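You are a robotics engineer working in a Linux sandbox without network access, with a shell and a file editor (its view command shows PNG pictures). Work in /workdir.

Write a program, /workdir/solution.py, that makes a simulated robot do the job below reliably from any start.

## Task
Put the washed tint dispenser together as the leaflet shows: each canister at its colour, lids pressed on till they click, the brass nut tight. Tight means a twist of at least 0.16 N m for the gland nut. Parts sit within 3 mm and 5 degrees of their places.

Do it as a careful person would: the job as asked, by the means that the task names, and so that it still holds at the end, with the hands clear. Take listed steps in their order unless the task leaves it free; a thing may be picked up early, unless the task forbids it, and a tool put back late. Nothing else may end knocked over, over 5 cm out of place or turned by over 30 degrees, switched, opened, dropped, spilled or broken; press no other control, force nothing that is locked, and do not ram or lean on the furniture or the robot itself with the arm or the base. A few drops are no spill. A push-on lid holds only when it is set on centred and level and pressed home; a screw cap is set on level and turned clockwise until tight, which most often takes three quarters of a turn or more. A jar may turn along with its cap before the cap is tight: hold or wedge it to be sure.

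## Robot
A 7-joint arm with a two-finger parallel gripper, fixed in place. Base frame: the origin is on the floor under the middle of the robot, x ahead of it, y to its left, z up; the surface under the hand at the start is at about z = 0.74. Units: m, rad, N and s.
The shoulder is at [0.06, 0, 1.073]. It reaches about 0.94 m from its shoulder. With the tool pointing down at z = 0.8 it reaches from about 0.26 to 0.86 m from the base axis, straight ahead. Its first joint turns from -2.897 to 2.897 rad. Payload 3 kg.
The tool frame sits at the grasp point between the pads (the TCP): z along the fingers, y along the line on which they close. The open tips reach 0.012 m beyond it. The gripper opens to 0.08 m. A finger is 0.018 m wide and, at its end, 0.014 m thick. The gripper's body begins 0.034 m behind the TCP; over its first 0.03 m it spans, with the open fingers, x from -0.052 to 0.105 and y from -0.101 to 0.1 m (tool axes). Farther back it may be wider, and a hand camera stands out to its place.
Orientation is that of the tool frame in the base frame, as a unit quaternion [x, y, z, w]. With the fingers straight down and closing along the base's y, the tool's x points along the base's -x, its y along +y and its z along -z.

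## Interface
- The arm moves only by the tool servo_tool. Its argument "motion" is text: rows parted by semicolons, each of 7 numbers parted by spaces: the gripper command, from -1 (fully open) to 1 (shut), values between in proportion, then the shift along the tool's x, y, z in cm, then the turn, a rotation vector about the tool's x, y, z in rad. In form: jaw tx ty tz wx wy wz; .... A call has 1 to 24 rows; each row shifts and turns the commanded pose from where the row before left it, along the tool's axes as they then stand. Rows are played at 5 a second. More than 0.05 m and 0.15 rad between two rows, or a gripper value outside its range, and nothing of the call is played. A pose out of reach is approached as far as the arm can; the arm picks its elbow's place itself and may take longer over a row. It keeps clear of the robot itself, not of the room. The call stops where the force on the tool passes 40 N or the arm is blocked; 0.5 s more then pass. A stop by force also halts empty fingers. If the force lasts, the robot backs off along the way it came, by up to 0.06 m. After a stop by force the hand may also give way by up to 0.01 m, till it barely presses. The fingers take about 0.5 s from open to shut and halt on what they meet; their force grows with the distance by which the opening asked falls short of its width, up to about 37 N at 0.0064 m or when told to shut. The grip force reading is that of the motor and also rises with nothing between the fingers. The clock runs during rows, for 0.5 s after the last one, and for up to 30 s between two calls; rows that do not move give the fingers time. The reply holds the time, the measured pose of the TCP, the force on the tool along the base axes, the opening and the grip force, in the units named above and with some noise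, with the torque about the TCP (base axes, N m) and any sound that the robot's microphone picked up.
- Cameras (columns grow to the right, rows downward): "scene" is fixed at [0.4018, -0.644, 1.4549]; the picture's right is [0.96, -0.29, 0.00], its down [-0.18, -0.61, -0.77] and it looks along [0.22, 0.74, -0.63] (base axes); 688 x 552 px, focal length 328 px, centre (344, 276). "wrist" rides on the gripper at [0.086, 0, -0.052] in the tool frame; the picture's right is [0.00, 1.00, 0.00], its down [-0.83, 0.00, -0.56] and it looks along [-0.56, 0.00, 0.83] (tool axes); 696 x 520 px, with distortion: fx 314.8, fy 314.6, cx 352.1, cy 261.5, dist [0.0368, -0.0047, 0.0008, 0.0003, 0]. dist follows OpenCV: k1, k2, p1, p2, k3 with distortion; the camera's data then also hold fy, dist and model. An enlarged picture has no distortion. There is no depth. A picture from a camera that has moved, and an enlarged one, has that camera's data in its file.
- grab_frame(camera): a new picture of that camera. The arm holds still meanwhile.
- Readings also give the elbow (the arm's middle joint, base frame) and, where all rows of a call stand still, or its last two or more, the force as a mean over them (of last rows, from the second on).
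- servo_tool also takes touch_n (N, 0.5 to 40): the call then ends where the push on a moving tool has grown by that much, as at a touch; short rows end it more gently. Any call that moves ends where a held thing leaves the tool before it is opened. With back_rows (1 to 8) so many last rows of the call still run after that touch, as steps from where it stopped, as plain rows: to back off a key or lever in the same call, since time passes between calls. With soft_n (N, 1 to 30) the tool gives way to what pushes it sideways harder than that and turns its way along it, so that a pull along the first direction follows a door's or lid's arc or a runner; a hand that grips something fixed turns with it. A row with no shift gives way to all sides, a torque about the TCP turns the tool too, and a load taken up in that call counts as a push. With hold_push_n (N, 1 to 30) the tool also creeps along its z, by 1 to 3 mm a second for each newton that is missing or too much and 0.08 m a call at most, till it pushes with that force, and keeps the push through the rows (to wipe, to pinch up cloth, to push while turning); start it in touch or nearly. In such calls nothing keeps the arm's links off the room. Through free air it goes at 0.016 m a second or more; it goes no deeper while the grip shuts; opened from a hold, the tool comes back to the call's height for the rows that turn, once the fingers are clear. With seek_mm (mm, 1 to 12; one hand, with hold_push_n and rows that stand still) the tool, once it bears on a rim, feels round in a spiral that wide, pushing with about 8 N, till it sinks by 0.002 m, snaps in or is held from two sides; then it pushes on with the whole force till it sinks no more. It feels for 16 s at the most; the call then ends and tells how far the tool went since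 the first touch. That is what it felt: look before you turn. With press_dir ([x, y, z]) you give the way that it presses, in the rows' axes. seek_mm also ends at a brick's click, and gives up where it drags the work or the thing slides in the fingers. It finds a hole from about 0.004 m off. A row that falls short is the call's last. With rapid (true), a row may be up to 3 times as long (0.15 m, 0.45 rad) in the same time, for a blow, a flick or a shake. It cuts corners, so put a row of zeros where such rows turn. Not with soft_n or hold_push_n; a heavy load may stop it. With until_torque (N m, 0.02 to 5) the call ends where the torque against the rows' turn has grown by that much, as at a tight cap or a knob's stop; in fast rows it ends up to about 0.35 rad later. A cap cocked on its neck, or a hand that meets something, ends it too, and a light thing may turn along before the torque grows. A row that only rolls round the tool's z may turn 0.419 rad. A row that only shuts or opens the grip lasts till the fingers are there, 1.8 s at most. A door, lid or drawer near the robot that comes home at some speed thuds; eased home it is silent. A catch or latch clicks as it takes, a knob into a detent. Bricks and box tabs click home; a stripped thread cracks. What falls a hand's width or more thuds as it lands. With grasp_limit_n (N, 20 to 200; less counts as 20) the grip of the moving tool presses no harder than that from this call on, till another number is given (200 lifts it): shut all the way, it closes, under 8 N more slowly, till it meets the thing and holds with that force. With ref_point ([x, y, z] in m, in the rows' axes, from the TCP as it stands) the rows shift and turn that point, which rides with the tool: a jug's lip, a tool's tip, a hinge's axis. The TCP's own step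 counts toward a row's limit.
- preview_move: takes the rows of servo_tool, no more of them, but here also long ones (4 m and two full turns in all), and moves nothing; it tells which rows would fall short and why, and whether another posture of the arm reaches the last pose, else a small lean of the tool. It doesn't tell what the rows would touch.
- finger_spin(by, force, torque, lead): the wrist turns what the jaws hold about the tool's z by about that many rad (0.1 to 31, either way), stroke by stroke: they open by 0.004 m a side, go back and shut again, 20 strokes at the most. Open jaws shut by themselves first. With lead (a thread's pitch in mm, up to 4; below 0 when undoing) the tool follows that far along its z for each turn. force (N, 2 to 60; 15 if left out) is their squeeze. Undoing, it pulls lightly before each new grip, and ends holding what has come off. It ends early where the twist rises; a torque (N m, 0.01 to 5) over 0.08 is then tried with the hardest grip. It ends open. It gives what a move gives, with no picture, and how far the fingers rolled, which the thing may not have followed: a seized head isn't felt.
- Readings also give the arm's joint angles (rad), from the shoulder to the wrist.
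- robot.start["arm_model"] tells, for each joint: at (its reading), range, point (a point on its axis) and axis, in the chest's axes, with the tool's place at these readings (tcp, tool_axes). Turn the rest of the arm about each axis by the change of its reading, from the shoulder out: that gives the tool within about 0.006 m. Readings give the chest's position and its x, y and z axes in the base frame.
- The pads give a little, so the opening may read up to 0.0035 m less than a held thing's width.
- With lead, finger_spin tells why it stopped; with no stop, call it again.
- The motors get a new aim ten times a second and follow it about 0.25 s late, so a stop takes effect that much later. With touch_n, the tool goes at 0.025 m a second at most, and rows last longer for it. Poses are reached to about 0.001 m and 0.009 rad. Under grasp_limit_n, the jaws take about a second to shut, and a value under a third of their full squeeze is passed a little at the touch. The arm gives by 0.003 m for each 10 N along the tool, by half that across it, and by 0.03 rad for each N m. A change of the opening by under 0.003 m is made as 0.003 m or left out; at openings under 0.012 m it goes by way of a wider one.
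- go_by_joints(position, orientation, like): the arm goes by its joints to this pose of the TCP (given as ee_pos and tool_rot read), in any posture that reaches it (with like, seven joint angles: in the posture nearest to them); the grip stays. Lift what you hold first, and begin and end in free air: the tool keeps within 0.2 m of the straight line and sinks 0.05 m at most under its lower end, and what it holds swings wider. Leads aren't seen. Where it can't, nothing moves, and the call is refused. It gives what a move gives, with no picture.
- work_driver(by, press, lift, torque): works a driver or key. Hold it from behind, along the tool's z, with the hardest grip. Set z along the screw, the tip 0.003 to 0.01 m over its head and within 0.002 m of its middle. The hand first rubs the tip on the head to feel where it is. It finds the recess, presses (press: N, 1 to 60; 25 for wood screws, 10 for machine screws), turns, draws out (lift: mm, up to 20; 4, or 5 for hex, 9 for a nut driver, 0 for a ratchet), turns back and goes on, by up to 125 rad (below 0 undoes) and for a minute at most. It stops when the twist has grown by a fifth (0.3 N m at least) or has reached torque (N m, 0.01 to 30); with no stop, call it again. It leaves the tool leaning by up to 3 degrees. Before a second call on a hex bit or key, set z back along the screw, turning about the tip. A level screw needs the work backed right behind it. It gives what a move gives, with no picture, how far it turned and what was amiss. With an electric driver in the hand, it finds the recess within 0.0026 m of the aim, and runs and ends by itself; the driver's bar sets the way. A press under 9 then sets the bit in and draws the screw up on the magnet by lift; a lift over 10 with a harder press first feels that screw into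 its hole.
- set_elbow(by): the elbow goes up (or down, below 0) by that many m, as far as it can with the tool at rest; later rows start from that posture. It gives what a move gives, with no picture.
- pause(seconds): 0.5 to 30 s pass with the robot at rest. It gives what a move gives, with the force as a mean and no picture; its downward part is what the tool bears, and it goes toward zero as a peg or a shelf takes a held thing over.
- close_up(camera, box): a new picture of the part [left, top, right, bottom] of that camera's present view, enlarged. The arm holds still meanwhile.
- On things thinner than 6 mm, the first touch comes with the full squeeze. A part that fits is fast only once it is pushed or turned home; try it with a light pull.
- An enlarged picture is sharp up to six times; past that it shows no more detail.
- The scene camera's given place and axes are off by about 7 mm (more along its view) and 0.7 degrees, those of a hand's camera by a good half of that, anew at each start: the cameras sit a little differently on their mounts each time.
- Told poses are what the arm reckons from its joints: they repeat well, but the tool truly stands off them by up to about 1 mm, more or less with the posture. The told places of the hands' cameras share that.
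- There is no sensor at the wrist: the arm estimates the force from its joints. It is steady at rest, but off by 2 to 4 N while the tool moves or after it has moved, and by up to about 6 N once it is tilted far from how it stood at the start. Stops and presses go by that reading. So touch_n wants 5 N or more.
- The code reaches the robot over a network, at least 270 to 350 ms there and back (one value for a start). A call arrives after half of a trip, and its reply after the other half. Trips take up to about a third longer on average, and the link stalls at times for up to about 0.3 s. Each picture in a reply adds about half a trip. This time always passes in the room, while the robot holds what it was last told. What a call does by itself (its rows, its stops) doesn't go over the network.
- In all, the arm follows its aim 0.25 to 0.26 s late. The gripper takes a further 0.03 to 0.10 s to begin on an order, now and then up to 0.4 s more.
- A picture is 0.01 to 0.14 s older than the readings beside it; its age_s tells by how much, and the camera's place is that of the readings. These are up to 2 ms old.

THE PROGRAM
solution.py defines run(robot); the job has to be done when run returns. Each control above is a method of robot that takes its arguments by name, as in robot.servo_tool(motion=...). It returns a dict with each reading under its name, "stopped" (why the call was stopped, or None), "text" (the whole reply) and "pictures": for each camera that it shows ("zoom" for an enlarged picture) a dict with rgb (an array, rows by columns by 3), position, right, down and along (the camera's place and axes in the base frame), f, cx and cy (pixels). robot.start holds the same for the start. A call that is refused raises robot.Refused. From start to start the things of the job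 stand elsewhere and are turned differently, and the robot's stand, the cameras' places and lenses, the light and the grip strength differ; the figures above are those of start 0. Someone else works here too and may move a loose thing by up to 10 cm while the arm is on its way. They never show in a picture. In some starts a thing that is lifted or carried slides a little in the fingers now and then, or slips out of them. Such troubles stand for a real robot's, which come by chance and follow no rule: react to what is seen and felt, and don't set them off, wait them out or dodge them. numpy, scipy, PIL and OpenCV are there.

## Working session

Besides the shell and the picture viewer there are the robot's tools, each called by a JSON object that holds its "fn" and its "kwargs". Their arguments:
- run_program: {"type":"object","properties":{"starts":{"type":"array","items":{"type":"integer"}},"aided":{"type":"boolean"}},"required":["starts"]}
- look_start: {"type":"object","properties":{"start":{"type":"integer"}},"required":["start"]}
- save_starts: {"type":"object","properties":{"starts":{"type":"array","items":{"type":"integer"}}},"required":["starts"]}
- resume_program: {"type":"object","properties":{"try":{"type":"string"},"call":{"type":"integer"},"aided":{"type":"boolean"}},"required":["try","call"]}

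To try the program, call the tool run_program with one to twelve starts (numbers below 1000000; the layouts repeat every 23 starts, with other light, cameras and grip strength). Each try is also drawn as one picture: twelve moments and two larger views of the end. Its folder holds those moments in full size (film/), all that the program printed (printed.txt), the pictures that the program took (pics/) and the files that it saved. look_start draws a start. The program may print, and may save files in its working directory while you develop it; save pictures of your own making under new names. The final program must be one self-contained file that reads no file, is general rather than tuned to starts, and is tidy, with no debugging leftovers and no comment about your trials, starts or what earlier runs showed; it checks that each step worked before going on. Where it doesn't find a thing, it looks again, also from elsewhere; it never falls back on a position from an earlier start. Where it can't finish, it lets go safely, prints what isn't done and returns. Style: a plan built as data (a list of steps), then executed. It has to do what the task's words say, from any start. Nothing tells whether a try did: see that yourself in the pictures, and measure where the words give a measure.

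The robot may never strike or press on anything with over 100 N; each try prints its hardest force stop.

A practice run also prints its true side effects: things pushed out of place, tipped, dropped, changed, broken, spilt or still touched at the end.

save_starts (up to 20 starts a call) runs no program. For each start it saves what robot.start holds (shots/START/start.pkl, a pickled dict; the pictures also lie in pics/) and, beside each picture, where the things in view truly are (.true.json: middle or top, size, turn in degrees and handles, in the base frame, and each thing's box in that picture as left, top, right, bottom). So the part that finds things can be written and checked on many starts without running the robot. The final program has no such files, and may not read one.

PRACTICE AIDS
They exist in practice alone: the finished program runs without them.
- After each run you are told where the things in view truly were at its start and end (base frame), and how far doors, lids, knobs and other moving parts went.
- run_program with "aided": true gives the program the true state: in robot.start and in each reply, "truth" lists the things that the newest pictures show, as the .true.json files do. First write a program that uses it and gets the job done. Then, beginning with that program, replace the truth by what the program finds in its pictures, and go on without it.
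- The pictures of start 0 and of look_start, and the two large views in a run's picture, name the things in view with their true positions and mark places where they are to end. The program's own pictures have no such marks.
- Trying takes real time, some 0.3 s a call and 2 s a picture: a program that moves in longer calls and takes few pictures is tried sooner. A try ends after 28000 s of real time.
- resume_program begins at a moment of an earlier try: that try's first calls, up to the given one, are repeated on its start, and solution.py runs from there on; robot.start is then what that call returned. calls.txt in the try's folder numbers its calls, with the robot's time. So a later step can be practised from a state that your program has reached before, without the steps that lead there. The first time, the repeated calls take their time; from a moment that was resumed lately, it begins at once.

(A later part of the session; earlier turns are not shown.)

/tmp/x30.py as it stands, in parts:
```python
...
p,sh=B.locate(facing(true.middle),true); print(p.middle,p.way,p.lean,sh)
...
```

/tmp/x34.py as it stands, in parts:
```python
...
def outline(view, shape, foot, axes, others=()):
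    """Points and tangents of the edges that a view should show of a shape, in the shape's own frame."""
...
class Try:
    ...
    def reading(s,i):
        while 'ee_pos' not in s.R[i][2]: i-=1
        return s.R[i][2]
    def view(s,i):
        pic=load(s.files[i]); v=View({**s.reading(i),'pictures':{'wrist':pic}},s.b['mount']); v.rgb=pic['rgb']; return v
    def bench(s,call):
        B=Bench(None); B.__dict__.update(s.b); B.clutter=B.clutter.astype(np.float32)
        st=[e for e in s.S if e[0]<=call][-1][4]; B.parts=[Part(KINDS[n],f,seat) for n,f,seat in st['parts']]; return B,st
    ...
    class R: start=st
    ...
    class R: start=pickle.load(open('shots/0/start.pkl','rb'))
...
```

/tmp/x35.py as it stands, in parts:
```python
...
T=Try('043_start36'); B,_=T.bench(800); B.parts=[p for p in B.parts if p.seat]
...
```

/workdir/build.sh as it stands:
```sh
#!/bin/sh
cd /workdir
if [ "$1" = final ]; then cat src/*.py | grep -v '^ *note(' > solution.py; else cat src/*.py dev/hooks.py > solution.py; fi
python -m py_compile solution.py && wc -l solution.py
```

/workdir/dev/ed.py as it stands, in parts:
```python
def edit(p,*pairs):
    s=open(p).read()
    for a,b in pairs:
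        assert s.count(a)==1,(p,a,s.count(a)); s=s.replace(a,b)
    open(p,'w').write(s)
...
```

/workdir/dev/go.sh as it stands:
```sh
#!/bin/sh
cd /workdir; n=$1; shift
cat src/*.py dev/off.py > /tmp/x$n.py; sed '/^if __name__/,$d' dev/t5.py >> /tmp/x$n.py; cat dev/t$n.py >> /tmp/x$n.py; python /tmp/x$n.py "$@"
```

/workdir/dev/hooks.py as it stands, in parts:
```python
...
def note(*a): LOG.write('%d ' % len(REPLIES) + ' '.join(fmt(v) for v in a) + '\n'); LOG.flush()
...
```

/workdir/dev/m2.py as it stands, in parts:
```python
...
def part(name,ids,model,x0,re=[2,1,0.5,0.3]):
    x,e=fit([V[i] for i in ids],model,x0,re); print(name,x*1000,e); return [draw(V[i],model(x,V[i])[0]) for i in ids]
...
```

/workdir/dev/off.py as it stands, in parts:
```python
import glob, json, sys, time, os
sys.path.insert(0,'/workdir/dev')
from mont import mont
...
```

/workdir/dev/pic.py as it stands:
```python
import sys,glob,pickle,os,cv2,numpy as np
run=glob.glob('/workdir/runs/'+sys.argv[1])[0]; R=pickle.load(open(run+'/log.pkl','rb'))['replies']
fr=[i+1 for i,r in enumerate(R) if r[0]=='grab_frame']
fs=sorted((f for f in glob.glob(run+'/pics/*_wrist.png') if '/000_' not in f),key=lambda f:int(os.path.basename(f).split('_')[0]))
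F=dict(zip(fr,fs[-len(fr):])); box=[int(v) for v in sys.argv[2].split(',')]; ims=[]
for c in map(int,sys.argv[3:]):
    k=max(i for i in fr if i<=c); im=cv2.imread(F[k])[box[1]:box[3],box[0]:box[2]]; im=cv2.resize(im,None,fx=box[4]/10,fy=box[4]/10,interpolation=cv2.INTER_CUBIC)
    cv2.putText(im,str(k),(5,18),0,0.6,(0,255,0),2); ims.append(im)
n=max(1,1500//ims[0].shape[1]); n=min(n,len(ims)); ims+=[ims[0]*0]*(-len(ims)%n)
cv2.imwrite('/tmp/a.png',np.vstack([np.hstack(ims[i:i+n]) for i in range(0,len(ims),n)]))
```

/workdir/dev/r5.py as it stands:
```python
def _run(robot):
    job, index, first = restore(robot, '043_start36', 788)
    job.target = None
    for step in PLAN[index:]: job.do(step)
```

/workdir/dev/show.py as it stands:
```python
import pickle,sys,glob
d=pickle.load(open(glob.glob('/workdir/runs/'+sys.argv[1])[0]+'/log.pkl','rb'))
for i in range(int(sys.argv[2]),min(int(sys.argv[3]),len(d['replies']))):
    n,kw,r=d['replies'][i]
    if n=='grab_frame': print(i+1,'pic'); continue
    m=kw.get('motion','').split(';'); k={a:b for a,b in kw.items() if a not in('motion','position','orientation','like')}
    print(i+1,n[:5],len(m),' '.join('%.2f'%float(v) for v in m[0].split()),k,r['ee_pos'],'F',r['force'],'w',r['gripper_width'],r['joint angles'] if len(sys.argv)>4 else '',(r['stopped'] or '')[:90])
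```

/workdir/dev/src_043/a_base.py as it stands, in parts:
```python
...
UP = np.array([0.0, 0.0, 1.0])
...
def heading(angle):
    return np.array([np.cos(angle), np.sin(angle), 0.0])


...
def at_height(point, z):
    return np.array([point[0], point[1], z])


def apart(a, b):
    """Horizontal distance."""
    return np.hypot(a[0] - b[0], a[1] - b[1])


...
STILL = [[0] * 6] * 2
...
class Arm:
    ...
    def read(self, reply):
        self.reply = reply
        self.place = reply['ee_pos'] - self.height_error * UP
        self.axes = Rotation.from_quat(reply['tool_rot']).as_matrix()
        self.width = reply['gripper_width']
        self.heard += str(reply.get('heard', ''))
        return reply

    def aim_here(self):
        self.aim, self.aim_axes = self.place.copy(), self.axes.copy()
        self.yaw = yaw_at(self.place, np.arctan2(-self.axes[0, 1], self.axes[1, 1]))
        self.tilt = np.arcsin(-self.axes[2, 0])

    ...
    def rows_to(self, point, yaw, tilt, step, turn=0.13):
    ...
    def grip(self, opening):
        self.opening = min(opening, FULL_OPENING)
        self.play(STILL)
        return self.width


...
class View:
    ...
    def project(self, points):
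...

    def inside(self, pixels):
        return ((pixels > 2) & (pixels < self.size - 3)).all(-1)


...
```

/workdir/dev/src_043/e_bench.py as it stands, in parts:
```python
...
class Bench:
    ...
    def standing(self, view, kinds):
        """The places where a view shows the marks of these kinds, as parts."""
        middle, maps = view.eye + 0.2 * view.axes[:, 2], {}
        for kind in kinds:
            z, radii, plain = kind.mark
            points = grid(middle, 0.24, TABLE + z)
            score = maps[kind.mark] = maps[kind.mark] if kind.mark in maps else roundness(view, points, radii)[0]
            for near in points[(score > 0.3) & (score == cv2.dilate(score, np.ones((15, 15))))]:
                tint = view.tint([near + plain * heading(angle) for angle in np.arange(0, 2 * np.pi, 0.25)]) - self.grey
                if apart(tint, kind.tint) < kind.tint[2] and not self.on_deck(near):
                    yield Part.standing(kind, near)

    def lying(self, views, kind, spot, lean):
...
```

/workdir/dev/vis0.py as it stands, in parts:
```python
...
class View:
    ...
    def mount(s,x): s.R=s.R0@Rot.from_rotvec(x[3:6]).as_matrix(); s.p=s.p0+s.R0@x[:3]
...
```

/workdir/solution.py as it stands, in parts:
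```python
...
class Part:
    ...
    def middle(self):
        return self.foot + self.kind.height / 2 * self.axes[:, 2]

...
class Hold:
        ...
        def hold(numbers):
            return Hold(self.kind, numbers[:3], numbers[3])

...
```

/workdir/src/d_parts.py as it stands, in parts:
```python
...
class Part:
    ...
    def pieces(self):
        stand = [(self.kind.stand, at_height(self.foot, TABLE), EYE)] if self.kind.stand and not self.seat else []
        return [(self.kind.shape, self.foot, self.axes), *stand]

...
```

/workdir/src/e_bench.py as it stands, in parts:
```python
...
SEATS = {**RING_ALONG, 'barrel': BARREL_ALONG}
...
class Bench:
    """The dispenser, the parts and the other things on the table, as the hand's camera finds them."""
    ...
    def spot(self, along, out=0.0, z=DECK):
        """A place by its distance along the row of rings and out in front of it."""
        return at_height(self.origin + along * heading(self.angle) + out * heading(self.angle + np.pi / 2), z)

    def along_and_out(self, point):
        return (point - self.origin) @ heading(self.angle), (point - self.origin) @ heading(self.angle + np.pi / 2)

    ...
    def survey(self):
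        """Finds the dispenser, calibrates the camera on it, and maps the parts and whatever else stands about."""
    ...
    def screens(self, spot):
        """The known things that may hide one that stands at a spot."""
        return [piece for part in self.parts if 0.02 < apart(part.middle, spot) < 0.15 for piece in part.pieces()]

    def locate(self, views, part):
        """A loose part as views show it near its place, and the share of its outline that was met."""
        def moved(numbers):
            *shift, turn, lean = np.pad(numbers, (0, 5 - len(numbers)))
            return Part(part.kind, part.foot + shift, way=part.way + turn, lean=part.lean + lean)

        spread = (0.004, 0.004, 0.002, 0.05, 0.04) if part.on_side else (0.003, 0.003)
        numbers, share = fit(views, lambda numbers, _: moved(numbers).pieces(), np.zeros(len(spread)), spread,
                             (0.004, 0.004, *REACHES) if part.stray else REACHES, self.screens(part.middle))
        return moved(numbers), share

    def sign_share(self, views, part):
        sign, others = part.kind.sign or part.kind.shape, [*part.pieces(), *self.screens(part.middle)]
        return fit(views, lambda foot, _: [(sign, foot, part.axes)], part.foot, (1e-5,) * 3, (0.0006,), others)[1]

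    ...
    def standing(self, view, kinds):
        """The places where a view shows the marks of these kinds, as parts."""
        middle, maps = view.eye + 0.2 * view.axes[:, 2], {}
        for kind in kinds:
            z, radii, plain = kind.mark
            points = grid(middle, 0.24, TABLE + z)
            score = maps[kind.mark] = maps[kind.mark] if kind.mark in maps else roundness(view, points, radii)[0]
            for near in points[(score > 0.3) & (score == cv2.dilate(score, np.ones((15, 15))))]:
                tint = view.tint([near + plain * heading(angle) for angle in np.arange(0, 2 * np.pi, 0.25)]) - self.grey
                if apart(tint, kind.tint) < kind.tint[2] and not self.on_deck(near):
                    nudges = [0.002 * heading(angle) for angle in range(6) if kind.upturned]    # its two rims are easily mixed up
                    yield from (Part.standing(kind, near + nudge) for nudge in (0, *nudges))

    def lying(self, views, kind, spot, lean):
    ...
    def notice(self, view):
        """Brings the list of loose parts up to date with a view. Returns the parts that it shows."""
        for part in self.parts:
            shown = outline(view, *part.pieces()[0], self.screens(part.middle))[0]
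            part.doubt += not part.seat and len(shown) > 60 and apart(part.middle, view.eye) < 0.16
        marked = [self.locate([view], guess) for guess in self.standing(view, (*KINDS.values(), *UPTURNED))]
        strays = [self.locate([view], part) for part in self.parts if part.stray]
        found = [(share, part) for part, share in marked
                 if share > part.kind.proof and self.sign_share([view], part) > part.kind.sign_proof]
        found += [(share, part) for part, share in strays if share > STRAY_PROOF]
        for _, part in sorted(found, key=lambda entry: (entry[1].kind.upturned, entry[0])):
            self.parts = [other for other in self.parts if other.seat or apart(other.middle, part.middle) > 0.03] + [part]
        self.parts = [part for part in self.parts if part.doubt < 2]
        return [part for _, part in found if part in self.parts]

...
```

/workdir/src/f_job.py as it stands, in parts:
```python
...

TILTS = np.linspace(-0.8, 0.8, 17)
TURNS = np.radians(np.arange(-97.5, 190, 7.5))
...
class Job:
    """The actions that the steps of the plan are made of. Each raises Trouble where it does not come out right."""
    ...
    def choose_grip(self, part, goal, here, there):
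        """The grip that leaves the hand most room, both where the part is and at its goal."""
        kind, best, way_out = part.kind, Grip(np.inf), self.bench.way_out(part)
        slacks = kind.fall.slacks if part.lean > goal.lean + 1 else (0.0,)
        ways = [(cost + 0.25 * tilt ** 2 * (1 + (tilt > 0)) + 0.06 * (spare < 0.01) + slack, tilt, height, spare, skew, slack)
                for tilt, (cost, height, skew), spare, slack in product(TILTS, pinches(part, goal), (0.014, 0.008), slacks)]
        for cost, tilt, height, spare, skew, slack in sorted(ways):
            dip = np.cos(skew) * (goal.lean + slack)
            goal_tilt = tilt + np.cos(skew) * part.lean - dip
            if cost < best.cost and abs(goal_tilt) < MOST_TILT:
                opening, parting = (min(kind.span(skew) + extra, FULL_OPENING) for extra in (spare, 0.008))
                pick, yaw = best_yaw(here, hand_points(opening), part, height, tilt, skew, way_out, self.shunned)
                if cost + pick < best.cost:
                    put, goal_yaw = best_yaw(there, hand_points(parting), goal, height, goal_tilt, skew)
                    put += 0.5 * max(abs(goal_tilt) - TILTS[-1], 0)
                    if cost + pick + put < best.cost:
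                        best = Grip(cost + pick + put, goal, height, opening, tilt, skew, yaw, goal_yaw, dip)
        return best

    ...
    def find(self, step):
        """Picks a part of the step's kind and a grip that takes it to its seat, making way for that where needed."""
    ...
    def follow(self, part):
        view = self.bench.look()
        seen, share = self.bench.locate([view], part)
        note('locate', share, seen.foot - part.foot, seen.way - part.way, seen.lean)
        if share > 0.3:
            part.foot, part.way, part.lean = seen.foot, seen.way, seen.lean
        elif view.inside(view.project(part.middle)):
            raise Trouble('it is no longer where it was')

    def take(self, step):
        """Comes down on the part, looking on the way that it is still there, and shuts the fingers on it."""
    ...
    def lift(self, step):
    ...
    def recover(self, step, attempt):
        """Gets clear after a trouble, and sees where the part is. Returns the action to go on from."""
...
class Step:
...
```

View /tmp/a.png

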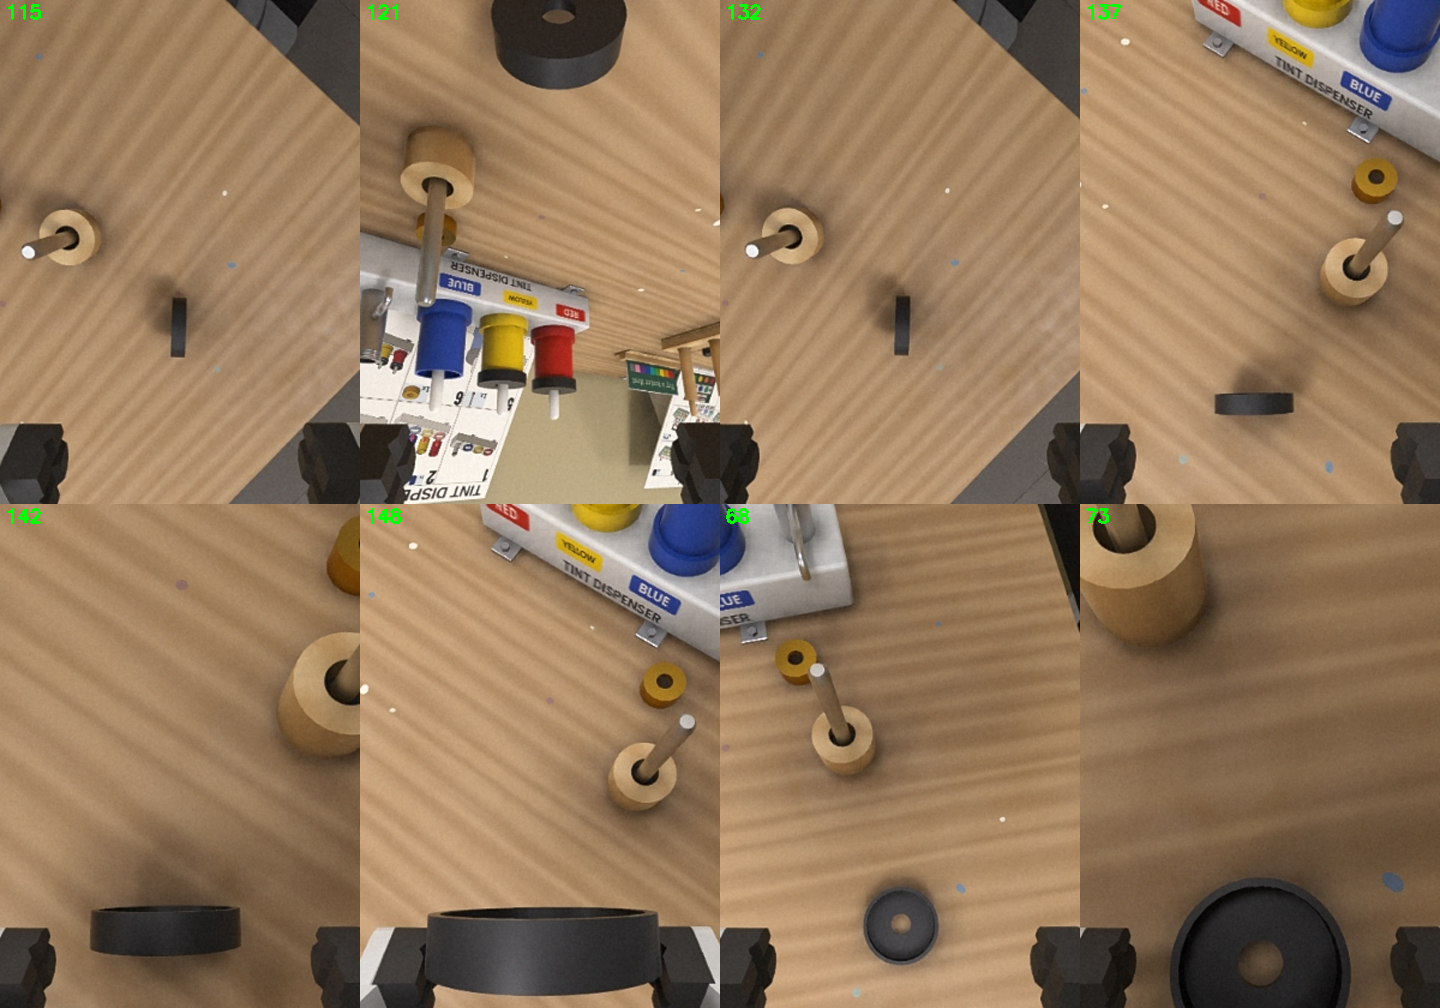

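```bash
cd /workdir && cat > /tmp/e.py <<'EOF'
import sys; sys.path.insert(0,'/workdir/dev')
from ed import *
edit('src/a_base.py',
("""    def inside(self, pixels):
        return ((pixels > 2) & (pixels < self.size - 3)).all(-1)
""","""    def inside(self, pixels, margin=2):
        return ((pixels > margin) & (pixels < self.size - 1 - margin)).all(-1)
"""))
edit('src/e_bench.py',
("""                    nudges = [0.002 * heading(angle) for angle in range(6) if kind.upturned]    # its two rims are easily mixed up
                    yield from (Part.standing(kind, near + nudge) for nudge in (0, *nudges))
""","""                    yield Part.standing(kind, near)
"""),
("""    def sign_share(self""",'''    def relocate(self, view, part):
        """As locate, but from several guesses for a part that may have rolled or whose two rims are easily mixed up."""
        reach = 0.005 if part.stray else 0.002 * part.kind.upturned
        nudges = [0, *(reach * heading(angle) for angle in range(6) if reach)]
        return max((self.locate([view], replace(part, foot=part.foot + nudge)) for nudge in nudges), key=lambda entry: entry[1])

    def sign_share(self'''),
("marked = [self.locate([view], guess)","marked = [self.relocate(view, guess)"),
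("strays = [self.locate([view], part)","strays = [self.relocate(view, part)"))
edit('src/f_job.py',
("self.bench.locate([view], part)","self.bench.relocate(view, part)"),
("view.inside(view.project(part.middle)):","view.inside(view.project(part.middle), 50):"),
("TILTS = np.linspace(-0.8, 0.8, 17)","TILTS = np.linspace(-0.9, 0.8, 18)"),
("""        ways = [(cost + 0.25 * tilt ** 2 * (1 + (tilt > 0)) + 0.06 * (spare < 0.01) + slack, tilt, height, spare, skew, slack)
                for tilt,""","""        ways = [(cost + 0.25 * tilt ** 2 * (1 + (tilt > 0)) + 0.06 * (spare < 0.01) + slack * (1 + 2 * goal.on_side),
                 tilt, height, spare, skew, slack)
                for tilt,"""))
EOF
python /tmp/e.py && ./build.sh && dev/go.sh 34
cat > dev/d3.py <<'EOF'
def _run(robot):
    job = Job(robot); arm, bench = job.arm, job.bench; bench.survey()
    rng = np.random.default_rng(int(1e4 * abs(bench.mount[0] * 1e3)))
    for n in range(12):
        name = ('lid', 'nut')[n % 2]; step = Step(name, 'yellow' if name == 'lid' else 'barrel', ())
        try:
            for k in range(3):
                try:
                    job.shunned = []; job.find(step); job.take(step); job.lift(step); break
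                except Trouble as t:
                    note('TROUBLE', t); job.target = None; job.recover(step, 0)
                    if k == 2: raise
            goal = at_height(bench.spot(SEATS[step.seat]), arm.aim[2]); f = rng.uniform(0.0, 0.3)
            if rng.uniform() < 0.5: rows = arm.rows_to(arm.aim + f * (goal - arm.aim), arm.yaw + f * (job.grip.goal_yaw - arm.yaw), arm.tilt, 0.02)[-22:] + STILL[:1]
            else: rows = STILL * 2
            text = '; '.join(' '.join('%.5f' % v for v in (1 if i < len(rows) - 2 else 1 - 2 * (job.hold.kind.width + rng.uniform(0.003, 0.01)) / 0.08, *r)) for i, r in enumerate(rows))
            arm.read(robot.servo_tool(motion=text)); arm.aim_here(); note('DROP', name, arm.place)
            job.target = None; job.recover(step, 0); note('DROPPED', [(p.kind.name, p.middle.round(3), round(p.lean, 2)) for p in bench.parts if p.kind.name == name][-1:])
        except Trouble as t:
            note('GAVE UP', name, t)
EOF
cat src/*.py dev/hooks.py dev/resume.py dev/r5.py > solution.py
```

```text
1496 solution.py
720 [('lid', False, array([0.7192, 0.2512, 0.747 ])), ('nut', False, array([0.4643, 0.0759, 0.7475])), ('lid', True, array([0.7378, 0.1425, 0.747 ]))] 0.5s
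724 [('nut', False, array([0.4645, 0.0765, 0.7475])), ('lid', True, array([0.7371, 0.1428, 0.747 ]))] 0.8s
736 [('lid', False, array([0.7195, 0.2513, 0.747 ])), ('lid', True, array([0.7344, 0.1442, 0.747 ]))] 0.3s
791 [('lid', True, array([0.7375, 0.1426, 0.747 ]))] 0.3s
872 [('lid', True, array([0.7378, 0.1424, 0.747 ]))] 0.4s
  cost 0.23 tilt -0.90 skew 0.00 dip 1.57 h 0.0070 turn 1.18 1.51 goal tilt 0.67 [0.4359 0.2858 0.769 ] 1.57 7.8s
  cost 0.33 tilt -0.90 skew 0.00 dip 0.10 h 0.0165 turn 1.51 1.31 goal tilt 0.57 [0.4359 0.3858 0.747 ] 0.0 2.3s
1224 [('nut', True, array([0.5875, 0.4007, 0.7475]))] 0.5s
1265 [] 0.4s
1295 [('nut', True, array([0.5871, 0.4005, 0.7475]))] 0.4s
  cost 0.67 tilt 0.50 skew 3.14 dip -1.72 h 0.0070 turn 0.65 -1.62 goal tilt -0.92 [0.3378 0.2496 0.7583] 1.57 10.8s
  cost 0.33 tilt -0.90 skew 0.00 dip 0.10 h 0.0165 turn 1.52 1.18 goal tilt 0.57 [0.3732 0.2849 0.7475] 0.0 1.4s
```

{"fn": "resume_program", "kwargs": {"try": "043_start36", "call": 788}}

```text
start 36: the program ran to its end; ended at 2084 s after 325 calls; force stops 0; side effects: none; picture: runs/045_start36/film.png
truly, at the start (base frame, m): red tint canister middle [0.823, -0.027, 0.777], turned -109.0 degrees; stirring paddle middle [0.323, 0.006, 0.794], turned 31.0 degrees; yellow tint canister middle [0.806, -0.188, 0.777], turned -71.0 degrees; stirring paddle middle [0.429, 0.305, 0.794], turned -60.0 degrees; blue tint canister middle [0.762, 0.075, 0.777], turned -161.0 degrees; stirring paddle middle [0.415, 0.047, 0.794], turned 120.0 degrees; pump plunger middle [0.438, 0.16, 0.801], turned -159.0 degrees; canister lid middle [0.72, 0.251, 0.746], turned -14.0 degrees; canister lid middle [0.74, 0.162, 0.746], turned -4.0 degrees; canister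 lid middle [0.643, 0.13, 0.746], turned 101.0 degrees; gland nut middle [0.476, 0.086, 0.747], turned -180.0 degrees; light switch rocker middle [0.15, -0.334, 1.193], turned to 7.0 degrees (shut -7.0, open 7.0); leaflet middle [0.514, -0.217, 0.873], turned 172.0 degrees
truly, at the end (base frame, m): red tint canister middle [0.662, -0.014, 0.822], turned -86.0 degrees; stirring paddle middle [0.588, -0.013, 0.844], turned 35.0 degrees; yellow tint canister middle [0.587, -0.014, 0.822], turned -102.0 degrees; stirring paddle middle [0.512, -0.015, 0.844], turned -100.0 degrees; blue tint canister middle [0.512, -0.015, 0.822], turned -146.0 degrees; stirring paddle middle [0.661, -0.015, 0.844], turned 173.0 degrees; pump plunger middle [0.438, -0.015, 0.841], turned 174.0 degrees; canister lid middle [0.587, -0.014, 0.858], turned -36.0 degrees; canister lid middle [0.512, -0.015, 0.858], turned 168.0 degrees; canister lid middle [0.662, -0.014, 0.858], turned 65.0 degrees; gland nut middle [0.438, -0.015, 0.852], turned 74.0 degrees; leaflet middle [0.514, -0.217, 0.873], turned 172.0 degrees; plunger holder middle [0.438, 0.16, 0.755], turned -159.0 degrees
truly, parts that move: light switch rocker turns from -7 (shut) to 7 (open) degrees: 7 at the start, 7 to 7 on the way, 7 at the end
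lid (blue seat): it slipped out of the fingers
```

```bash
cd /workdir && grep -v " stray " runs/045_start36/log.txt | head -26 | cut -c1-170; cat src/*.py dev/hooks.py dev/d3.py > solution.py
```

```text
0 ===== lid blue
3 move lid [737.8 142.4 747.0] 0.0000 3.142 0.229 0.0000 -0.900 0.0070
8 locate 0.988 [0.6 -0.5 0.0] 0.0000 3.142
13 locate 0.998 [0.0 -0.3 0.0] 0.0000 3.142
16 gripped 0.0559 <-0.4 0.2 3.8 t2.248>
22 HEARD thud
22 TROUBLE it slipped out of the fingers [441.8 277.1 887.8]
31 ===== lid blue
34 move lid [402.0 347.4 747.0] 0.0000 3.142 0.222 0.0000 -0.900 0.0070
38 locate 0.925 [0.4 -0.4 0.0] 0.0000 3.142
43 locate 1.000 [0.2 -0.0 0.0] 0.0000 3.142
46 gripped 0.0556 <-0.3 0.1 4.0 t2.237>
54 set down [435.9 285.8 769.0] 2.150 1.570 [1.9 -1.8 -0.3] [0.2, -1.6, 2.2] [0.335, 0.501, 0.134, 2.306, 1.019, 0.719, -2.608]
65 move lid [419.7 311.7 747.0] 0.0000 3.142 0.224 0.0000 -0.900 0.0070
69 locate 0.900 [0.8 -0.2 0.0] 0.0000 3.142
74 locate 1.000 [-0.1 -0.3 0.0] 0.0000 3.142
77 gripped 0.0559 <-0.2 0.0 3.9 t2.245>
85 set down [435.9 285.8 769.0] 2.150 1.570 [-1.0 -0.4 -0.6] [0.4, -2.2, 0.7] [0.351, 0.501, 0.119, 2.306, 1.03, 0.735, -2.615]
93 move lid [434.2 285.4 768.3] 2.159 1.569 0.330 0 -0.900 0.0165
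98 locate 0.981 [0.7 -0.9 -0.7] -0.0036 1.591
103 locate 0.983 [0.1 0.1 1.0] -0.0011 1.584
106 gripped 0.0562 <-0.5 0.5 -16.4 t0.683>
109 watch 0.0562 <-2.0 -0.4 -16.9 t0.673> 0.965 [0.97, 0.96, 0.97, 0.97, 0.89, 0.22]
116 set down [435.9 385.8 747.0] 0.0000 0.0000 [1.1 -2.4 -0.4] [-0.9, -4.0, 4.1] [0.604, 0.597, 0.117, 2.157, 1.093, 0.569, -2.402]
123 grip [436.1 384.5 740.5] cost 0.01 h0.016 o0.071 t0.0 turn 0.5 0.5
127 locate 0.867 [0.1 0.1 0.0] 0.0000 0.0000
```

{"fn": "run_program", "kwargs": {"starts": [3,26,12]}}

```text
start 3: the program ran to its end; ended at 959 s after 533 calls; force stops 0; side effects: none; picture: runs/046_start3/film.png
truly, at the start (base frame, m): red tint canister middle [0.414, 0.617, 0.777], turned -34.0 degrees; stirring paddle middle [0.884, 0.361, 0.794], turned 88.0 degrees; yellow tint canister middle [0.521, 0.652, 0.777], turned -44.0 degrees; stirring paddle middle [0.649, 0.211, 0.794], turned -116.0 degrees; blue tint canister middle [0.478, 0.51, 0.777], turned -20.0 degrees; stirring paddle middle [0.54, 0.321, 0.794], turned -82.0 degrees; pump plunger middle [0.69, 0.307, 0.801], turned -32.0 degrees; canister lid middle [0.292, 0.433, 0.746], turned -133.0 degrees; canister lid middle [0.401, 0.309, 0.746], turned -124.0 degrees; canister lid middle [0.508, 0.406, 0.746], turned 107.0 degrees; gland nut middle [0.624, 0.437, 0.747], turned 123.0 degrees; plunger holder middle [0.69, 0.307, 0.755], turned -32.0 degrees
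truly, at the end (base frame, m): red tint canister middle [0.414, 0.617, 0.777], turned -34.0 degrees; stirring paddle middle [0.884, 0.361, 0.794], turned 88.0 degrees; yellow tint canister middle [0.521, 0.652, 0.777], turned -44.0 degrees; stirring paddle middle [0.649, 0.211, 0.794], turned -116.0 degrees; blue tint canister middle [0.455, 0.514, 0.777], turned -8.0 degrees; stirring paddle middle [0.54, 0.321, 0.794], turned -82.0 degrees; pump plunger middle [0.69, 0.307, 0.801], turned -32.0 degrees; canister lid middle [0.29, 0.432, 0.746], turned -133.0 degrees; canister lid middle [0.401, 0.309, 0.746], turned -124.0 degrees; canister lid middle [0.383, 0.459, 0.746], turned 104.0 degrees; gland nut middle [0.506, 0.545, 0.747], turned 88.0 degrees; long post middle [0.357, 0.718, 0.811], turned -45.0 degrees; short post middle [0.315, 0.675, 0.783], turned -45.0 degrees; long post middle [0.4, 0.76, 0.811], turned -45.0 degrees; short post middle [0.272, 0.633, 0.783], turned -45.0 degrees; post holder middle [0.336, 0.696, 0.75], turned -45.0 degrees
truly, parts that move: light switch rocker turns from -7 (shut) to 7 (open) degrees: 7 at the start, 7 to 7 on the way, 7 at the end

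start 26: the program ran to its end; ended at 1049 s after 543 calls; force stops 0; side effects: tint gland was dropped, not set down; picture: runs/046_start26/film.png
truly, at the start (base frame, m): red tint canister middle [0.414, 0.617, 0.777], turned -34.0 degrees; stirring paddle middle [0.884, 0.361, 0.794], turned 88.0 degrees; yellow tint canister middle [0.521, 0.652, 0.777], turned -44.0 degrees; stirring paddle middle [0.649, 0.211, 0.794], turned -116.0 degrees; blue tint canister middle [0.478, 0.51, 0.777], turned -20.0 degrees; stirring paddle middle [0.54, 0.321, 0.794], turned -82.0 degrees; pump plunger middle [0.69, 0.307, 0.801], turned -32.0 degrees; canister lid middle [0.292, 0.433, 0.746], turned -133.0 degrees; canister lid middle [0.401, 0.309, 0.746], turned -124.0 degrees; canister lid middle [0.508, 0.406, 0.746], turned 107.0 degrees; gland nut middle [0.624, 0.437, 0.747], turned 123.0 degrees
truly, at the end (base frame, m): red tint canister middle [0.414, 0.617, 0.777], turned -34.0 degrees; stirring paddle middle [0.884, 0.361, 0.794], turned 88.0 degrees; yellow tint canister middle [0.521, 0.652, 0.777], turned -44.0 degrees; stirring paddle middle [0.649, 0.211, 0.794], turned -116.0 degrees; blue tint canister middle [0.478, 0.51, 0.777], turned -20.0 degrees; stirring paddle middle [0.512, 0.328, 0.753], turned 25.0 degrees; pump plunger middle [0.69, 0.307, 0.801], turned -33.0 degrees; canister lid middle [0.293, 0.432, 0.746], turned -133.0 degrees; canister lid middle [0.435, 0.357, 0.746], turned -130.0 degrees; canister lid middle [0.507, 0.406, 0.746], turned 108.0 degrees; gland nut middle [0.671, 0.117, 0.747], turned -82.0 degrees; plunger holder middle [0.69, 0.307, 0.755], turned -32.0 degrees

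start 12: the program ran to its end; ended at 895 s after 498 calls; force stops 0; side effects: tint gland was dropped, not set down; picture: runs/046_start12/film.png
truly, at the start (base frame, m): red tint canister middle [0.411, 0.564, 0.777], turned -121.0 degrees; stirring paddle middle [0.698, 0.113, 0.794], turned -150.0 degrees; yellow tint canister middle [0.5, 0.673, 0.777], turned -137.0 degrees; stirring paddle middle [0.463, 0.212, 0.794], turned 112.0 degrees; blue tint canister middle [0.476, 0.417, 0.777], turned -150.0 degrees; stirring paddle middle [0.599, 0.174, 0.794], turned 21.0 degrees; pump plunger middle [0.741, 0.192, 0.801], turned -13.0 degrees; canister lid middle [0.3, 0.381, 0.746], turned 172.0 degrees; canister lid middle [0.424, 0.314, 0.746], turned -175.0 degrees; canister lid middle [0.566, 0.362, 0.746], turned -139.0 degrees; gland nut middle [0.587, 0.262, 0.747], turned -175.0 degrees; short post middle [0.272, 0.562, 0.783], turned -45.0 degrees
truly, at the end (base frame, m): red tint canister middle [0.411, 0.564, 0.777], turned -121.0 degrees; stirring paddle middle [0.698, 0.113, 0.794], turned -150.0 degrees; yellow tint canister middle [0.5, 0.673, 0.777], turned -137.0 degrees; stirring paddle middle [0.463, 0.212, 0.794], turned 112.0 degrees; blue tint canister middle [0.476, 0.417, 0.777], turned -150.0 degrees; stirring paddle middle [0.625, 0.188, 0.753], turned -109.0 degrees; pump plunger middle [0.741, 0.192, 0.801], turned -13.0 degrees; canister lid middle [0.301, 0.38, 0.746], turned 172.0 degrees; canister lid middle [0.526, 0.371, 0.746], turned -144.0 degrees; canister lid middle [0.594, 0.376, 0.746], turned -133.0 degrees; gland nut middle [0.556, 0.176, 0.747], turned 64.0 degrees; plunger holder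 middle [0.741, 0.192, 0.755], turned -13.0 degrees
```

```bash
cd /workdir && for d in runs/046_*; do echo == $d; grep -E "DROPPED|TROUBLE|move|set down|GAVE" $d/log.txt | cut -c1-140; done; sed -n '/def _run/,$p' /dev/null; python dev/show.py 045_start36 16 23 | cut -c1-200; python dev/show.py 045_start36 52 58 | cut -c1-200
```

```text
== runs/046_start12
99 DROPPED [('lid', array([0.423, 0.314, 0.747]), np.float64(0.0))]
112 TROUBLE it is no longer where it was
147 DROPPED [('nut', array([0.516, 0.279, 0.748]), np.float64(0.0))]
173 DROPPED [('lid', array([0.301, 0.379, 0.747]), np.float64(0.0))]
199 DROPPED [('nut', array([0.517, 0.279, 0.748]), np.float64(0.0))]
225 DROPPED [('lid', array([0.582, 0.375, 0.747]), np.float64(0.0))]
251 DROPPED []
277 DROPPED [('lid', array([0.583, 0.375, 0.747]), np.float64(0.0))]
336 move nut [514.3 256.5 756.9] 0.0589 1.571 0.626 3.142 0.500 0.0165
362 set down [479.7 36.4 747.5] 0.0000 0.0000 [-0.9 -1.1 1.2] [-0.3, 1.3, -0.6] [0.4, 0.712, -0.182, 1.984, -0.208, 1.323, -0.264]
391 DROPPED [('nut', array([0.528, 0.123, 0.748]), np.float64(0.0))]
419 DROPPED [('lid', array([0.301, 0.379, 0.747]), np.float64(0.0))]
446 DROPPED [('nut', array([0.545, 0.138, 0.748]), np.float64(0.0))]
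472 DROPPED [('lid', array([0.301, 0.379, 0.747]), np.float64(0.0))]
498 DROPPED [('nut', array([0.556, 0.175, 0.748]), np.float64(0.0))]
== runs/046_start26
100 DROPPED [('lid', array([0.401, 0.31 , 0.747]), np.float64(0.0))]
133 DROPPED [('nut', array([0.625, 0.437, 0.748]), np.float64(0.0))]
159 DROPPED [('lid', array([0.401, 0.31 , 0.747]), np.float64(0.0))]
190 DROPPED []
216 DROPPED [('lid', array([0.401, 0.31 , 0.747]), np.float64(0.0))]
219 move nut [547.9 336.4 747.5] 0.0000 3.142 0.552 0.0000 -0.900 0.0070
240 set down [479.2 108.2 758.3] 1.753 1.570 [-0.2 1.3 1.0] [0.8, -0.7, 2.7] [0.051, 0.447, 0.066, 2.426, 1.093, 0.625, -2.656]
248 move nut [479.7 109.1 758.1] 1.747 1.581 0.327 0 -0.900 0.0165
271 set down [514.5 143.5 747.5] 0.0000 0.0000 [0.0 -0.6 1.2] [1.3, -0.4, 4.3] [0.302, 0.483, -0.047, 2.363, 1.585, 0.534, -2.59]
301 DROPPED []
328 DROPPED [('lid', array([0.293, 0.433, 0.747]), np.float64(0.0))]
331 move nut [305.1 229.5 747.5] 0.0000 3.142 0.522 0.0000 -0.900 0.0070
352 set down [443.8 143.6 758.3] 1.858 1.570 [-0.1 0.1 1.5] [0.6, -1.5, 2.0] [0.15, 0.412, 0.07, 2.492, 1.134, 0.602, -2.714]
360 move nut [446.8 142.7 757.9] 1.867 1.592 0.378 0 -0.900 0.0165
385 set down [514.5 143.5 747.5] 0.0000 0.0000 [0.1 -0.6 2.0] [-0.1, -1.6, -1.0] [0.335, 0.48, -0.054, 2.361, 1.522, 0.482, -2.513]
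415 DROPPED [('nut', array([0.57 , 0.167, 0.748]), np.float64(0.0))]
432 TROUBLE the hand touched something near it
465 DROPPED [('lid', array([0.293, 0.433, 0.747]), np.float64(0.0))]
491 DROPPED [('nut', array([0.591, 0.198, 0.748]), np.float64(0.0))]
517 DROPPED [('lid', array([0.506, 0.406, 0.747]), np.float64(0.0))]
543 DROPPED [('nut', array([0.67 , 0.118, 0.748]), np.float64(0.0))]
== runs/046_start3
101 DROPPED [('lid', array([0.401, 0.308, 0.747]), np.float64(0.0))]
133 DROPPED [('nut', array([0.506, 0.544, 0.748]), np.float64(0.0))]
159 DROPPED [('lid', array([0.401, 0.309, 0.747]), np.float64(0.0))]
171 TROUBLE it is no longer where it was
189 TROUBLE it is no longer where it was
207 TROUBLE it is no longer where it was
213 GAVE UP nut it is no longer where it was
239 DROPPED [('lid', array([0.29 , 0.432, 0.747]), np.float64(0.0))]
251 TROUBLE it is no longer where it was
269 TROUBLE it is no longer where it was
287 TROUBLE it is no longer where it was
293 GAVE UP nut it is no longer where it was
319 DROPPED [('lid', array([0.29 , 0.431, 0.747]), np.float64(0.0))]
331 TROUBLE it is no longer where it was
349 TROUBLE it is no longer where it was
367 TROUBLE it is no longer where it was
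373 GAVE UP nut it is no longer where it was
399 DROPPED [('lid', array([0.29 , 0.431, 0.747]), np.float64(0.0))]
411 TROUBLE it is no longer where it was
429 TROUBLE it is no longer where it was
447 TROUBLE it is no longer where it was
453 GAVE UP nut it is no longer where it was
479 DROPPED [('lid', array([0.29 , 0.431, 0.747]), np.float64(0.0))]
491 TROUBLE it is no longer where it was
509 TROUBLE it is no longer where it was
527 TROUBLE it is no longer where it was
533 GAVE UP nut it is no longer where it was
17 servo 8 1.00 1.89 0.00 -1.50 0.00 0.00 0.00 {} [0.7388, 0.1401, 0.9492] F [1.2, 3.3, 0.4] w 0.0559  
18 servo 10 1.00 -0.26 1.59 -0.31 0.03 -0.08 -0.02 {} [0.5903, 0.2095, 0.9491] F [0.3, -0.5, 0.1] w 0.0559  
19 servo 10 1.00 -0.96 1.32 -0.10 0.00 -0.08 -0.04 {} [0.4424, 0.2784, 0.949] F [0.7, -3.3, 1.8] w 0.0559  
20 servo 1 1.00 0.00 0.00 -0.00 0.00 0.00 0.00 {} [0.4427, 0.2783, 0.9488] F [0.8, -3.3, 1.8] w 0.0559  
21 servo 3 1.00 0.27 0.14 0.29 0.00 0.00 0.00 {} [0.4417, 0.277, 0.9444] F [0.3, -2.5, 1.3] w 0.0559  
22 servo 24 1.00 0.25 0.00 0.31 0.00 0.00 0.00 {'touch_n': 6} [0.4418, 0.2771, 0.887] F [-0.1, -2.9, 2.0] w 0.0  stopped in row 15: the held thing left the tool; the commanded pose is now the measured
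23 servo 2 1.00 0.00 0.00 0.00 0.00 0.00 0.00 {} [0.4418, 0.2771, 0.8872] F [0.0, -2.9, 2.4] w 0.0  
53 servo 23 1.00 0.25 0.00 0.31 0.00 0.00 0.00 {'touch_n': 6} [0.4441, 0.2751, 0.7676] F [0.5, -2.2, 2.6] w 0.0556  stopped in row 23: the force on the tool changed by as much as was asked; the comman
54 servo 3 1.00 -0.05 0.08 0.30 -0.00 0.00 0.00 {'touch_n': 6} [0.4437, 0.2752, 0.7676] F [0.2, -1.6, 2.2] w 0.0556  stopped in row 3: the force on the tool changed by as much as was asked; the comman
55 servo 2 -0.59 0.00 0.00 0.00 0.00 0.00 0.00 {} [0.4438, 0.2752, 0.7675] F [0.4, -1.6, 1.9] w 0.0635  
56 servo 8 -0.59 -1.40 -0.01 -1.79 -0.00 0.00 0.00 {} [0.4429, 0.2741, 0.9493] F [-0.6, -3.2, 1.0] w 0.0635  
57 servo 2 -0.59 -2.47 -0.00 -3.15 0.00 0.00 0.00 {} [0.4433, 0.2744, 1.0291] F [0.7, -2.5, 1.2] w 0.0635  
58 servo 11 -0.59 -0.04 0.22 0.03 0.04 0.05 0.06 {} [0.4205, 0.2665, 1.0294] F [0.7, -0.5, 0.3] w 0.0635  
```

```bash
cd /workdir && awk '$1>=159 && $1<=190' runs/046_start3/log.txt | cut -c1-150; python dev/pic.py '046_start3' 150,0,550,460,9 162 166 171 189
```

```text
159 DROPPED [('lid', array([0.401, 0.309, 0.747]), np.float64(0.0))]
159 ===== nut barrel
162 grip [505.8 543.7 740.5] cost 0.21 h0.017 o0.049 t-0.2 turn -0.4 1.8
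166 locate 0.795 [0.0 -0.1 0.0] 0.0000 0.0000
171 locate 0.0000 [0.0 0.0 0.0] 0.0000 0.0000
171 TROUBLE it is no longer where it was
177 ===== nut barrel
180 grip [505.5 543.6 740.5] cost 0.21 h0.017 o0.049 t-0.2 turn -0.4 1.8
184 locate 0.811 [0.2 0.0 0.0] 0.0000 0.0000
189 locate 0.0000 [0.0 0.0 0.0] 0.0000 0.0000
189 TROUBLE it is no longer where it was
```

View /tmp/a.png

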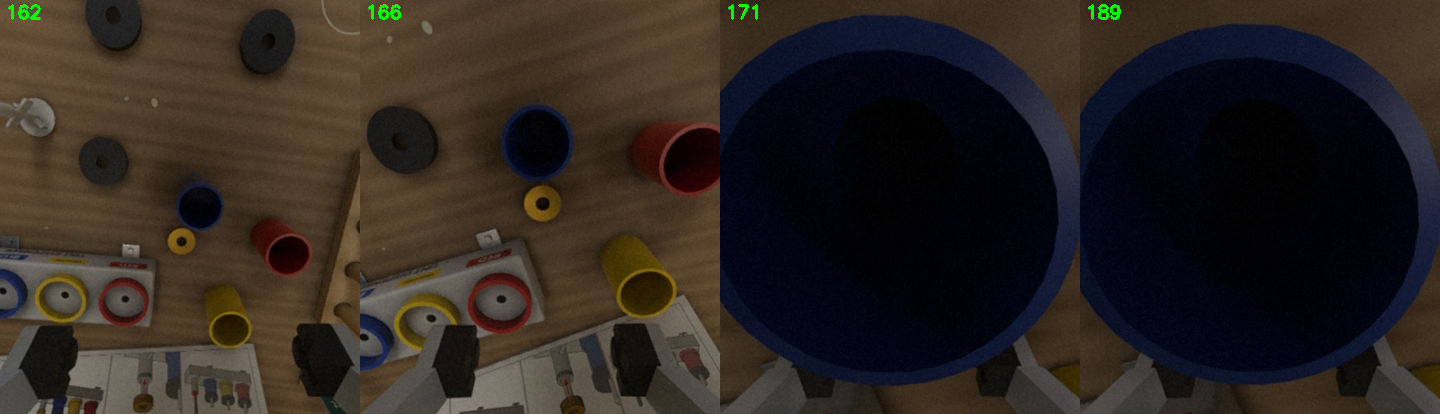

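```bash
cd /workdir && cat > /tmp/e.py <<'EOF'
import sys; sys.path.insert(0,'/workdir/dev')
from ed import *
edit('src/a_base.py',
("""    def inside(self, pixels, margin=2):
        return ((pixels > margin) & (pixels < self.size - 1 - margin)).all(-1)
""","""    def inside(self, pixels):
        return ((pixels > 2) & (pixels < self.size - 3)).all(-1)
"""))
edit('src/e_bench.py',
("""    def locate(self, views, part):""",'''    def in_sight(self, view, part):
        """Whether a view ought to show a good deal of a part."""
        return len(outline(view, *part.pieces()[0], self.screens(part.middle))[0]) > 60

    def locate(self, views, part):'''),
("""            shown = outline(view, *part.pieces()[0], self.screens(part.middle))[0]
            part.doubt += not part.seat and len(shown) > 60 and apart(part.middle, view.eye) < 0.16
""","""            part.doubt += not part.seat and apart(part.middle, view.eye) < 0.16 and self.in_sight(view, part)
"""))
edit('src/f_job.py',
("""        elif view.inside(view.project(part.middle), 50):
""","""        elif self.bench.in_sight(view, part):
            self.shunned.append(self.grip.yaw)
"""))
EOF
python /tmp/e.py && ./build.sh; awk '$1>=415 && $1<=440' runs/046_start26/log.txt | cut -c1-150;  python dev/show.py 046_start26 424 433 | cut -c1-200; python dev/pic.py '046_start26' 100,0,600,460,9 418 423 429
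```

```text
1500 solution.py
415 DROPPED [('nut', array([0.57 , 0.167, 0.748]), np.float64(0.0))]
415 ===== lid yellow
419 grip [443.5 351.8 740.5] cost 0.01 h0.016 o0.071 t0.0 turn 0.5 0.5
424 locate 0.969 [0.5 -0.4 0.0] 0.0000 0.0000
429 locate 0.895 [0.3 -0.7 0.0] 0.0000 0.0000
432 TROUBLE the hand touched something near it
438 ===== lid yellow
425 servo 3 -0.76 0.03 -0.08 0.40 0.00 0.00 0.00 {} [0.4437, 0.3509, 0.9455] F [-1.0, -1.8, 1.1] w 0.0699  
426 servo 24 -0.76 0.00 0.00 0.49 0.00 0.00 0.00 {'touch_n': 6} [0.4443, 0.3512, 0.8272] F [-1.5, -1.4, 1.0] w 0.0699  
427 servo 12 -0.76 0.00 0.00 0.49 0.00 0.00 0.00 {'touch_n': 6} [0.4445, 0.3514, 0.7785] F [-0.7, -2.0, 0.8] w 0.0699  
428 pause 1  {'seconds': 0.5} [0.4445, 0.3514, 0.7786] F [-0.7, -1.9, 0.8] w 0.0699  
429 pic
430 servo 3 -0.76 0.08 0.00 0.40 0.00 0.00 0.00 {} [0.4434, 0.3509, 0.774] F [-0.5, -0.8, 0.4] w 0.0699  
431 servo 9 -0.76 0.00 0.00 0.26 0.00 0.00 0.00 {'touch_n': 6} [0.4442, 0.3511, 0.7675] F [0.3, -2.0, 1.6] w 0.0699  stopped in row 5: the force on the tool changed by as much as was asked; the comman
432 servo 7 -0.76 0.02 0.00 0.26 -0.00 0.00 0.00 {'touch_n': 6} [0.4438, 0.3511, 0.7663] F [0.0, -1.2, 1.0] w 0.0699  stopped in row 3: the force on the tool changed by as much as was asked; the comma
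433 servo 8 -0.76 -0.00 -0.01 -2.28 -0.00 0.00 0.00 {} [0.4446, 0.3503, 0.9487] F [-0.3, -1.5, -0.2] w 0.0699  
```

View /tmp/a.png

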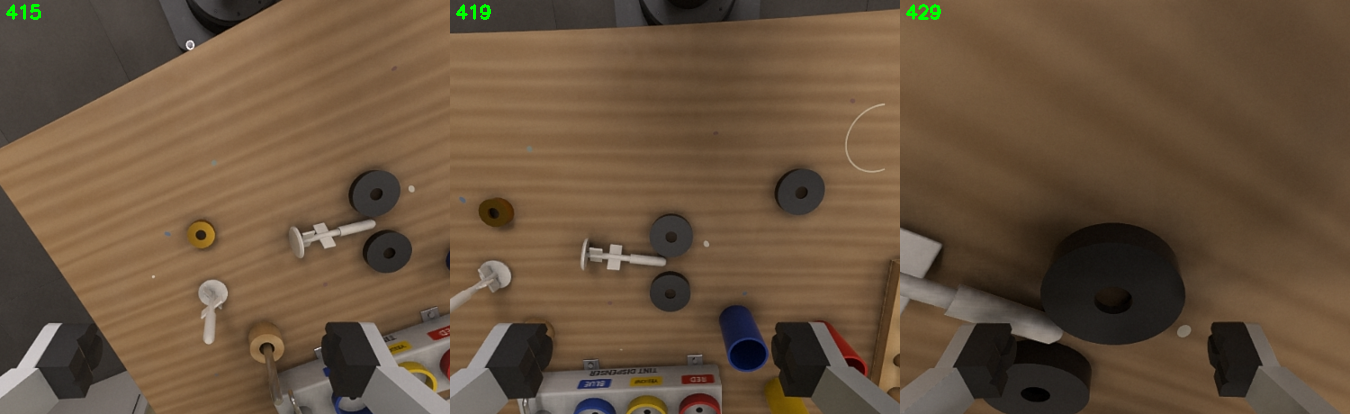

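```bash
cd /workdir && cat > dev/t37.py <<'EOF'
for run in sorted(glob.glob('/workdir/runs/0[34]*')):
    if not os.path.exists(run+'/log.pkl'): continue
    try: T=Try(os.path.basename(run))
    except Exception: continue
    out=[]
    for i,(n,kw,r) in enumerate(T.R):
        if 'left the tool' in str(r.get('stopped')):
            c,act,name,seat,st=[e for e in T.S if e[0]<=i][-1]; B=Bench(None); B.__dict__.update(T.b)
            g=max(j for j in range(i) if T.R[j][0]=='servo_tool' and T.R[j][2]['gripper_width']>0.003 and not T.R[j][2]['stopped'] and j<i) 
            lift=[e for e in T.S if e[0]<=i and e[1]=='lift'][-1][0]; p0=np.array(T.reading(lift-1)['ee_pos']); p=np.array(r['ee_pos'])
            out.append('%s/%s +%d d%.2f z%.2f (%.2f %.2f)'%(name[:7],act,i-lift,apart(p,p0),p[2],*B.along_and_out(p)))
    if out: print(os.path.basename(run),*out,sep=' | ')
EOF
dev/go.sh 37; ./build.sh
```

```text
030_start9 | yellow /lift +0 d0.00 z0.90 (0.24 0.02) | paddle/lift +0 d0.00 z0.91 (-0.01 0.08)
032_start12 | red can/lift +0 d0.00 z0.90 (0.29 0.16) | lid/line_up +3 d0.17 z0.95 (0.10 0.16)
032_start14 | paddle/line_up +3 d0.09 z1.01 (0.11 0.14)
032_start17 | lid/lift +0 d0.00 z0.92 (0.11 0.19)
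035_start17 | yellow /lift +0 d0.00 z0.95 (0.24 -0.14)
035_start22 | red can/lift +0 d0.00 z0.90 (0.26 0.08)
035_start23 | yellow /lift +0 d0.00 z0.91 (0.21 -0.07)
036_start23 | plunger/lift +0 d0.00 z0.93 (-0.30 0.05)
037_start17 | yellow /lift +4 d0.19 z0.98 (0.11 0.16) | yellow /lift +0 d0.00 z0.89 (-0.00 0.40) | yellow /lift +0 d0.00 z0.92 (-0.00 0.40)
041_start17 | yellow /lift +0 d0.00 z0.87 (-0.15 0.41) | yellow /lift +5 d0.02 z0.85 (-0.15 0.40) | yellow /lift +1 d0.10 z0.95 (-0.11 0.41) | yellow /lift +3 d0.05 z0.98 (-0.04 0.39)
042_start26 | paddle/lift +0 d0.00 z0.93 (-0.04 0.21) | paddle/line_up +3 d0.11 z1.01 (-0.13 0.20)
042_start30 | nut/lower +34 d0.15 z0.92 (-0.15 -0.00)
042_start33 | yellow /lift +0 d0.00 z0.92 (0.16 -0.01)
043_start26 | paddle/lift +0 d0.00 z1.00 (-0.04 0.21)
043_start36 | red can/lift +0 d0.00 z0.91 (0.24 -0.01) | red can/lift +0 d0.00 z0.85 (0.24 0.03) | lid/line_up +3 d0.05 z0.95 (0.12 0.14)
044_start36 | lid/lift +0 d0.00 z0.95 (-0.17 0.32)
045_start36 | lid/lift +5 d0.33 z0.89 (-0.14 0.29)
1500 solution.py
```

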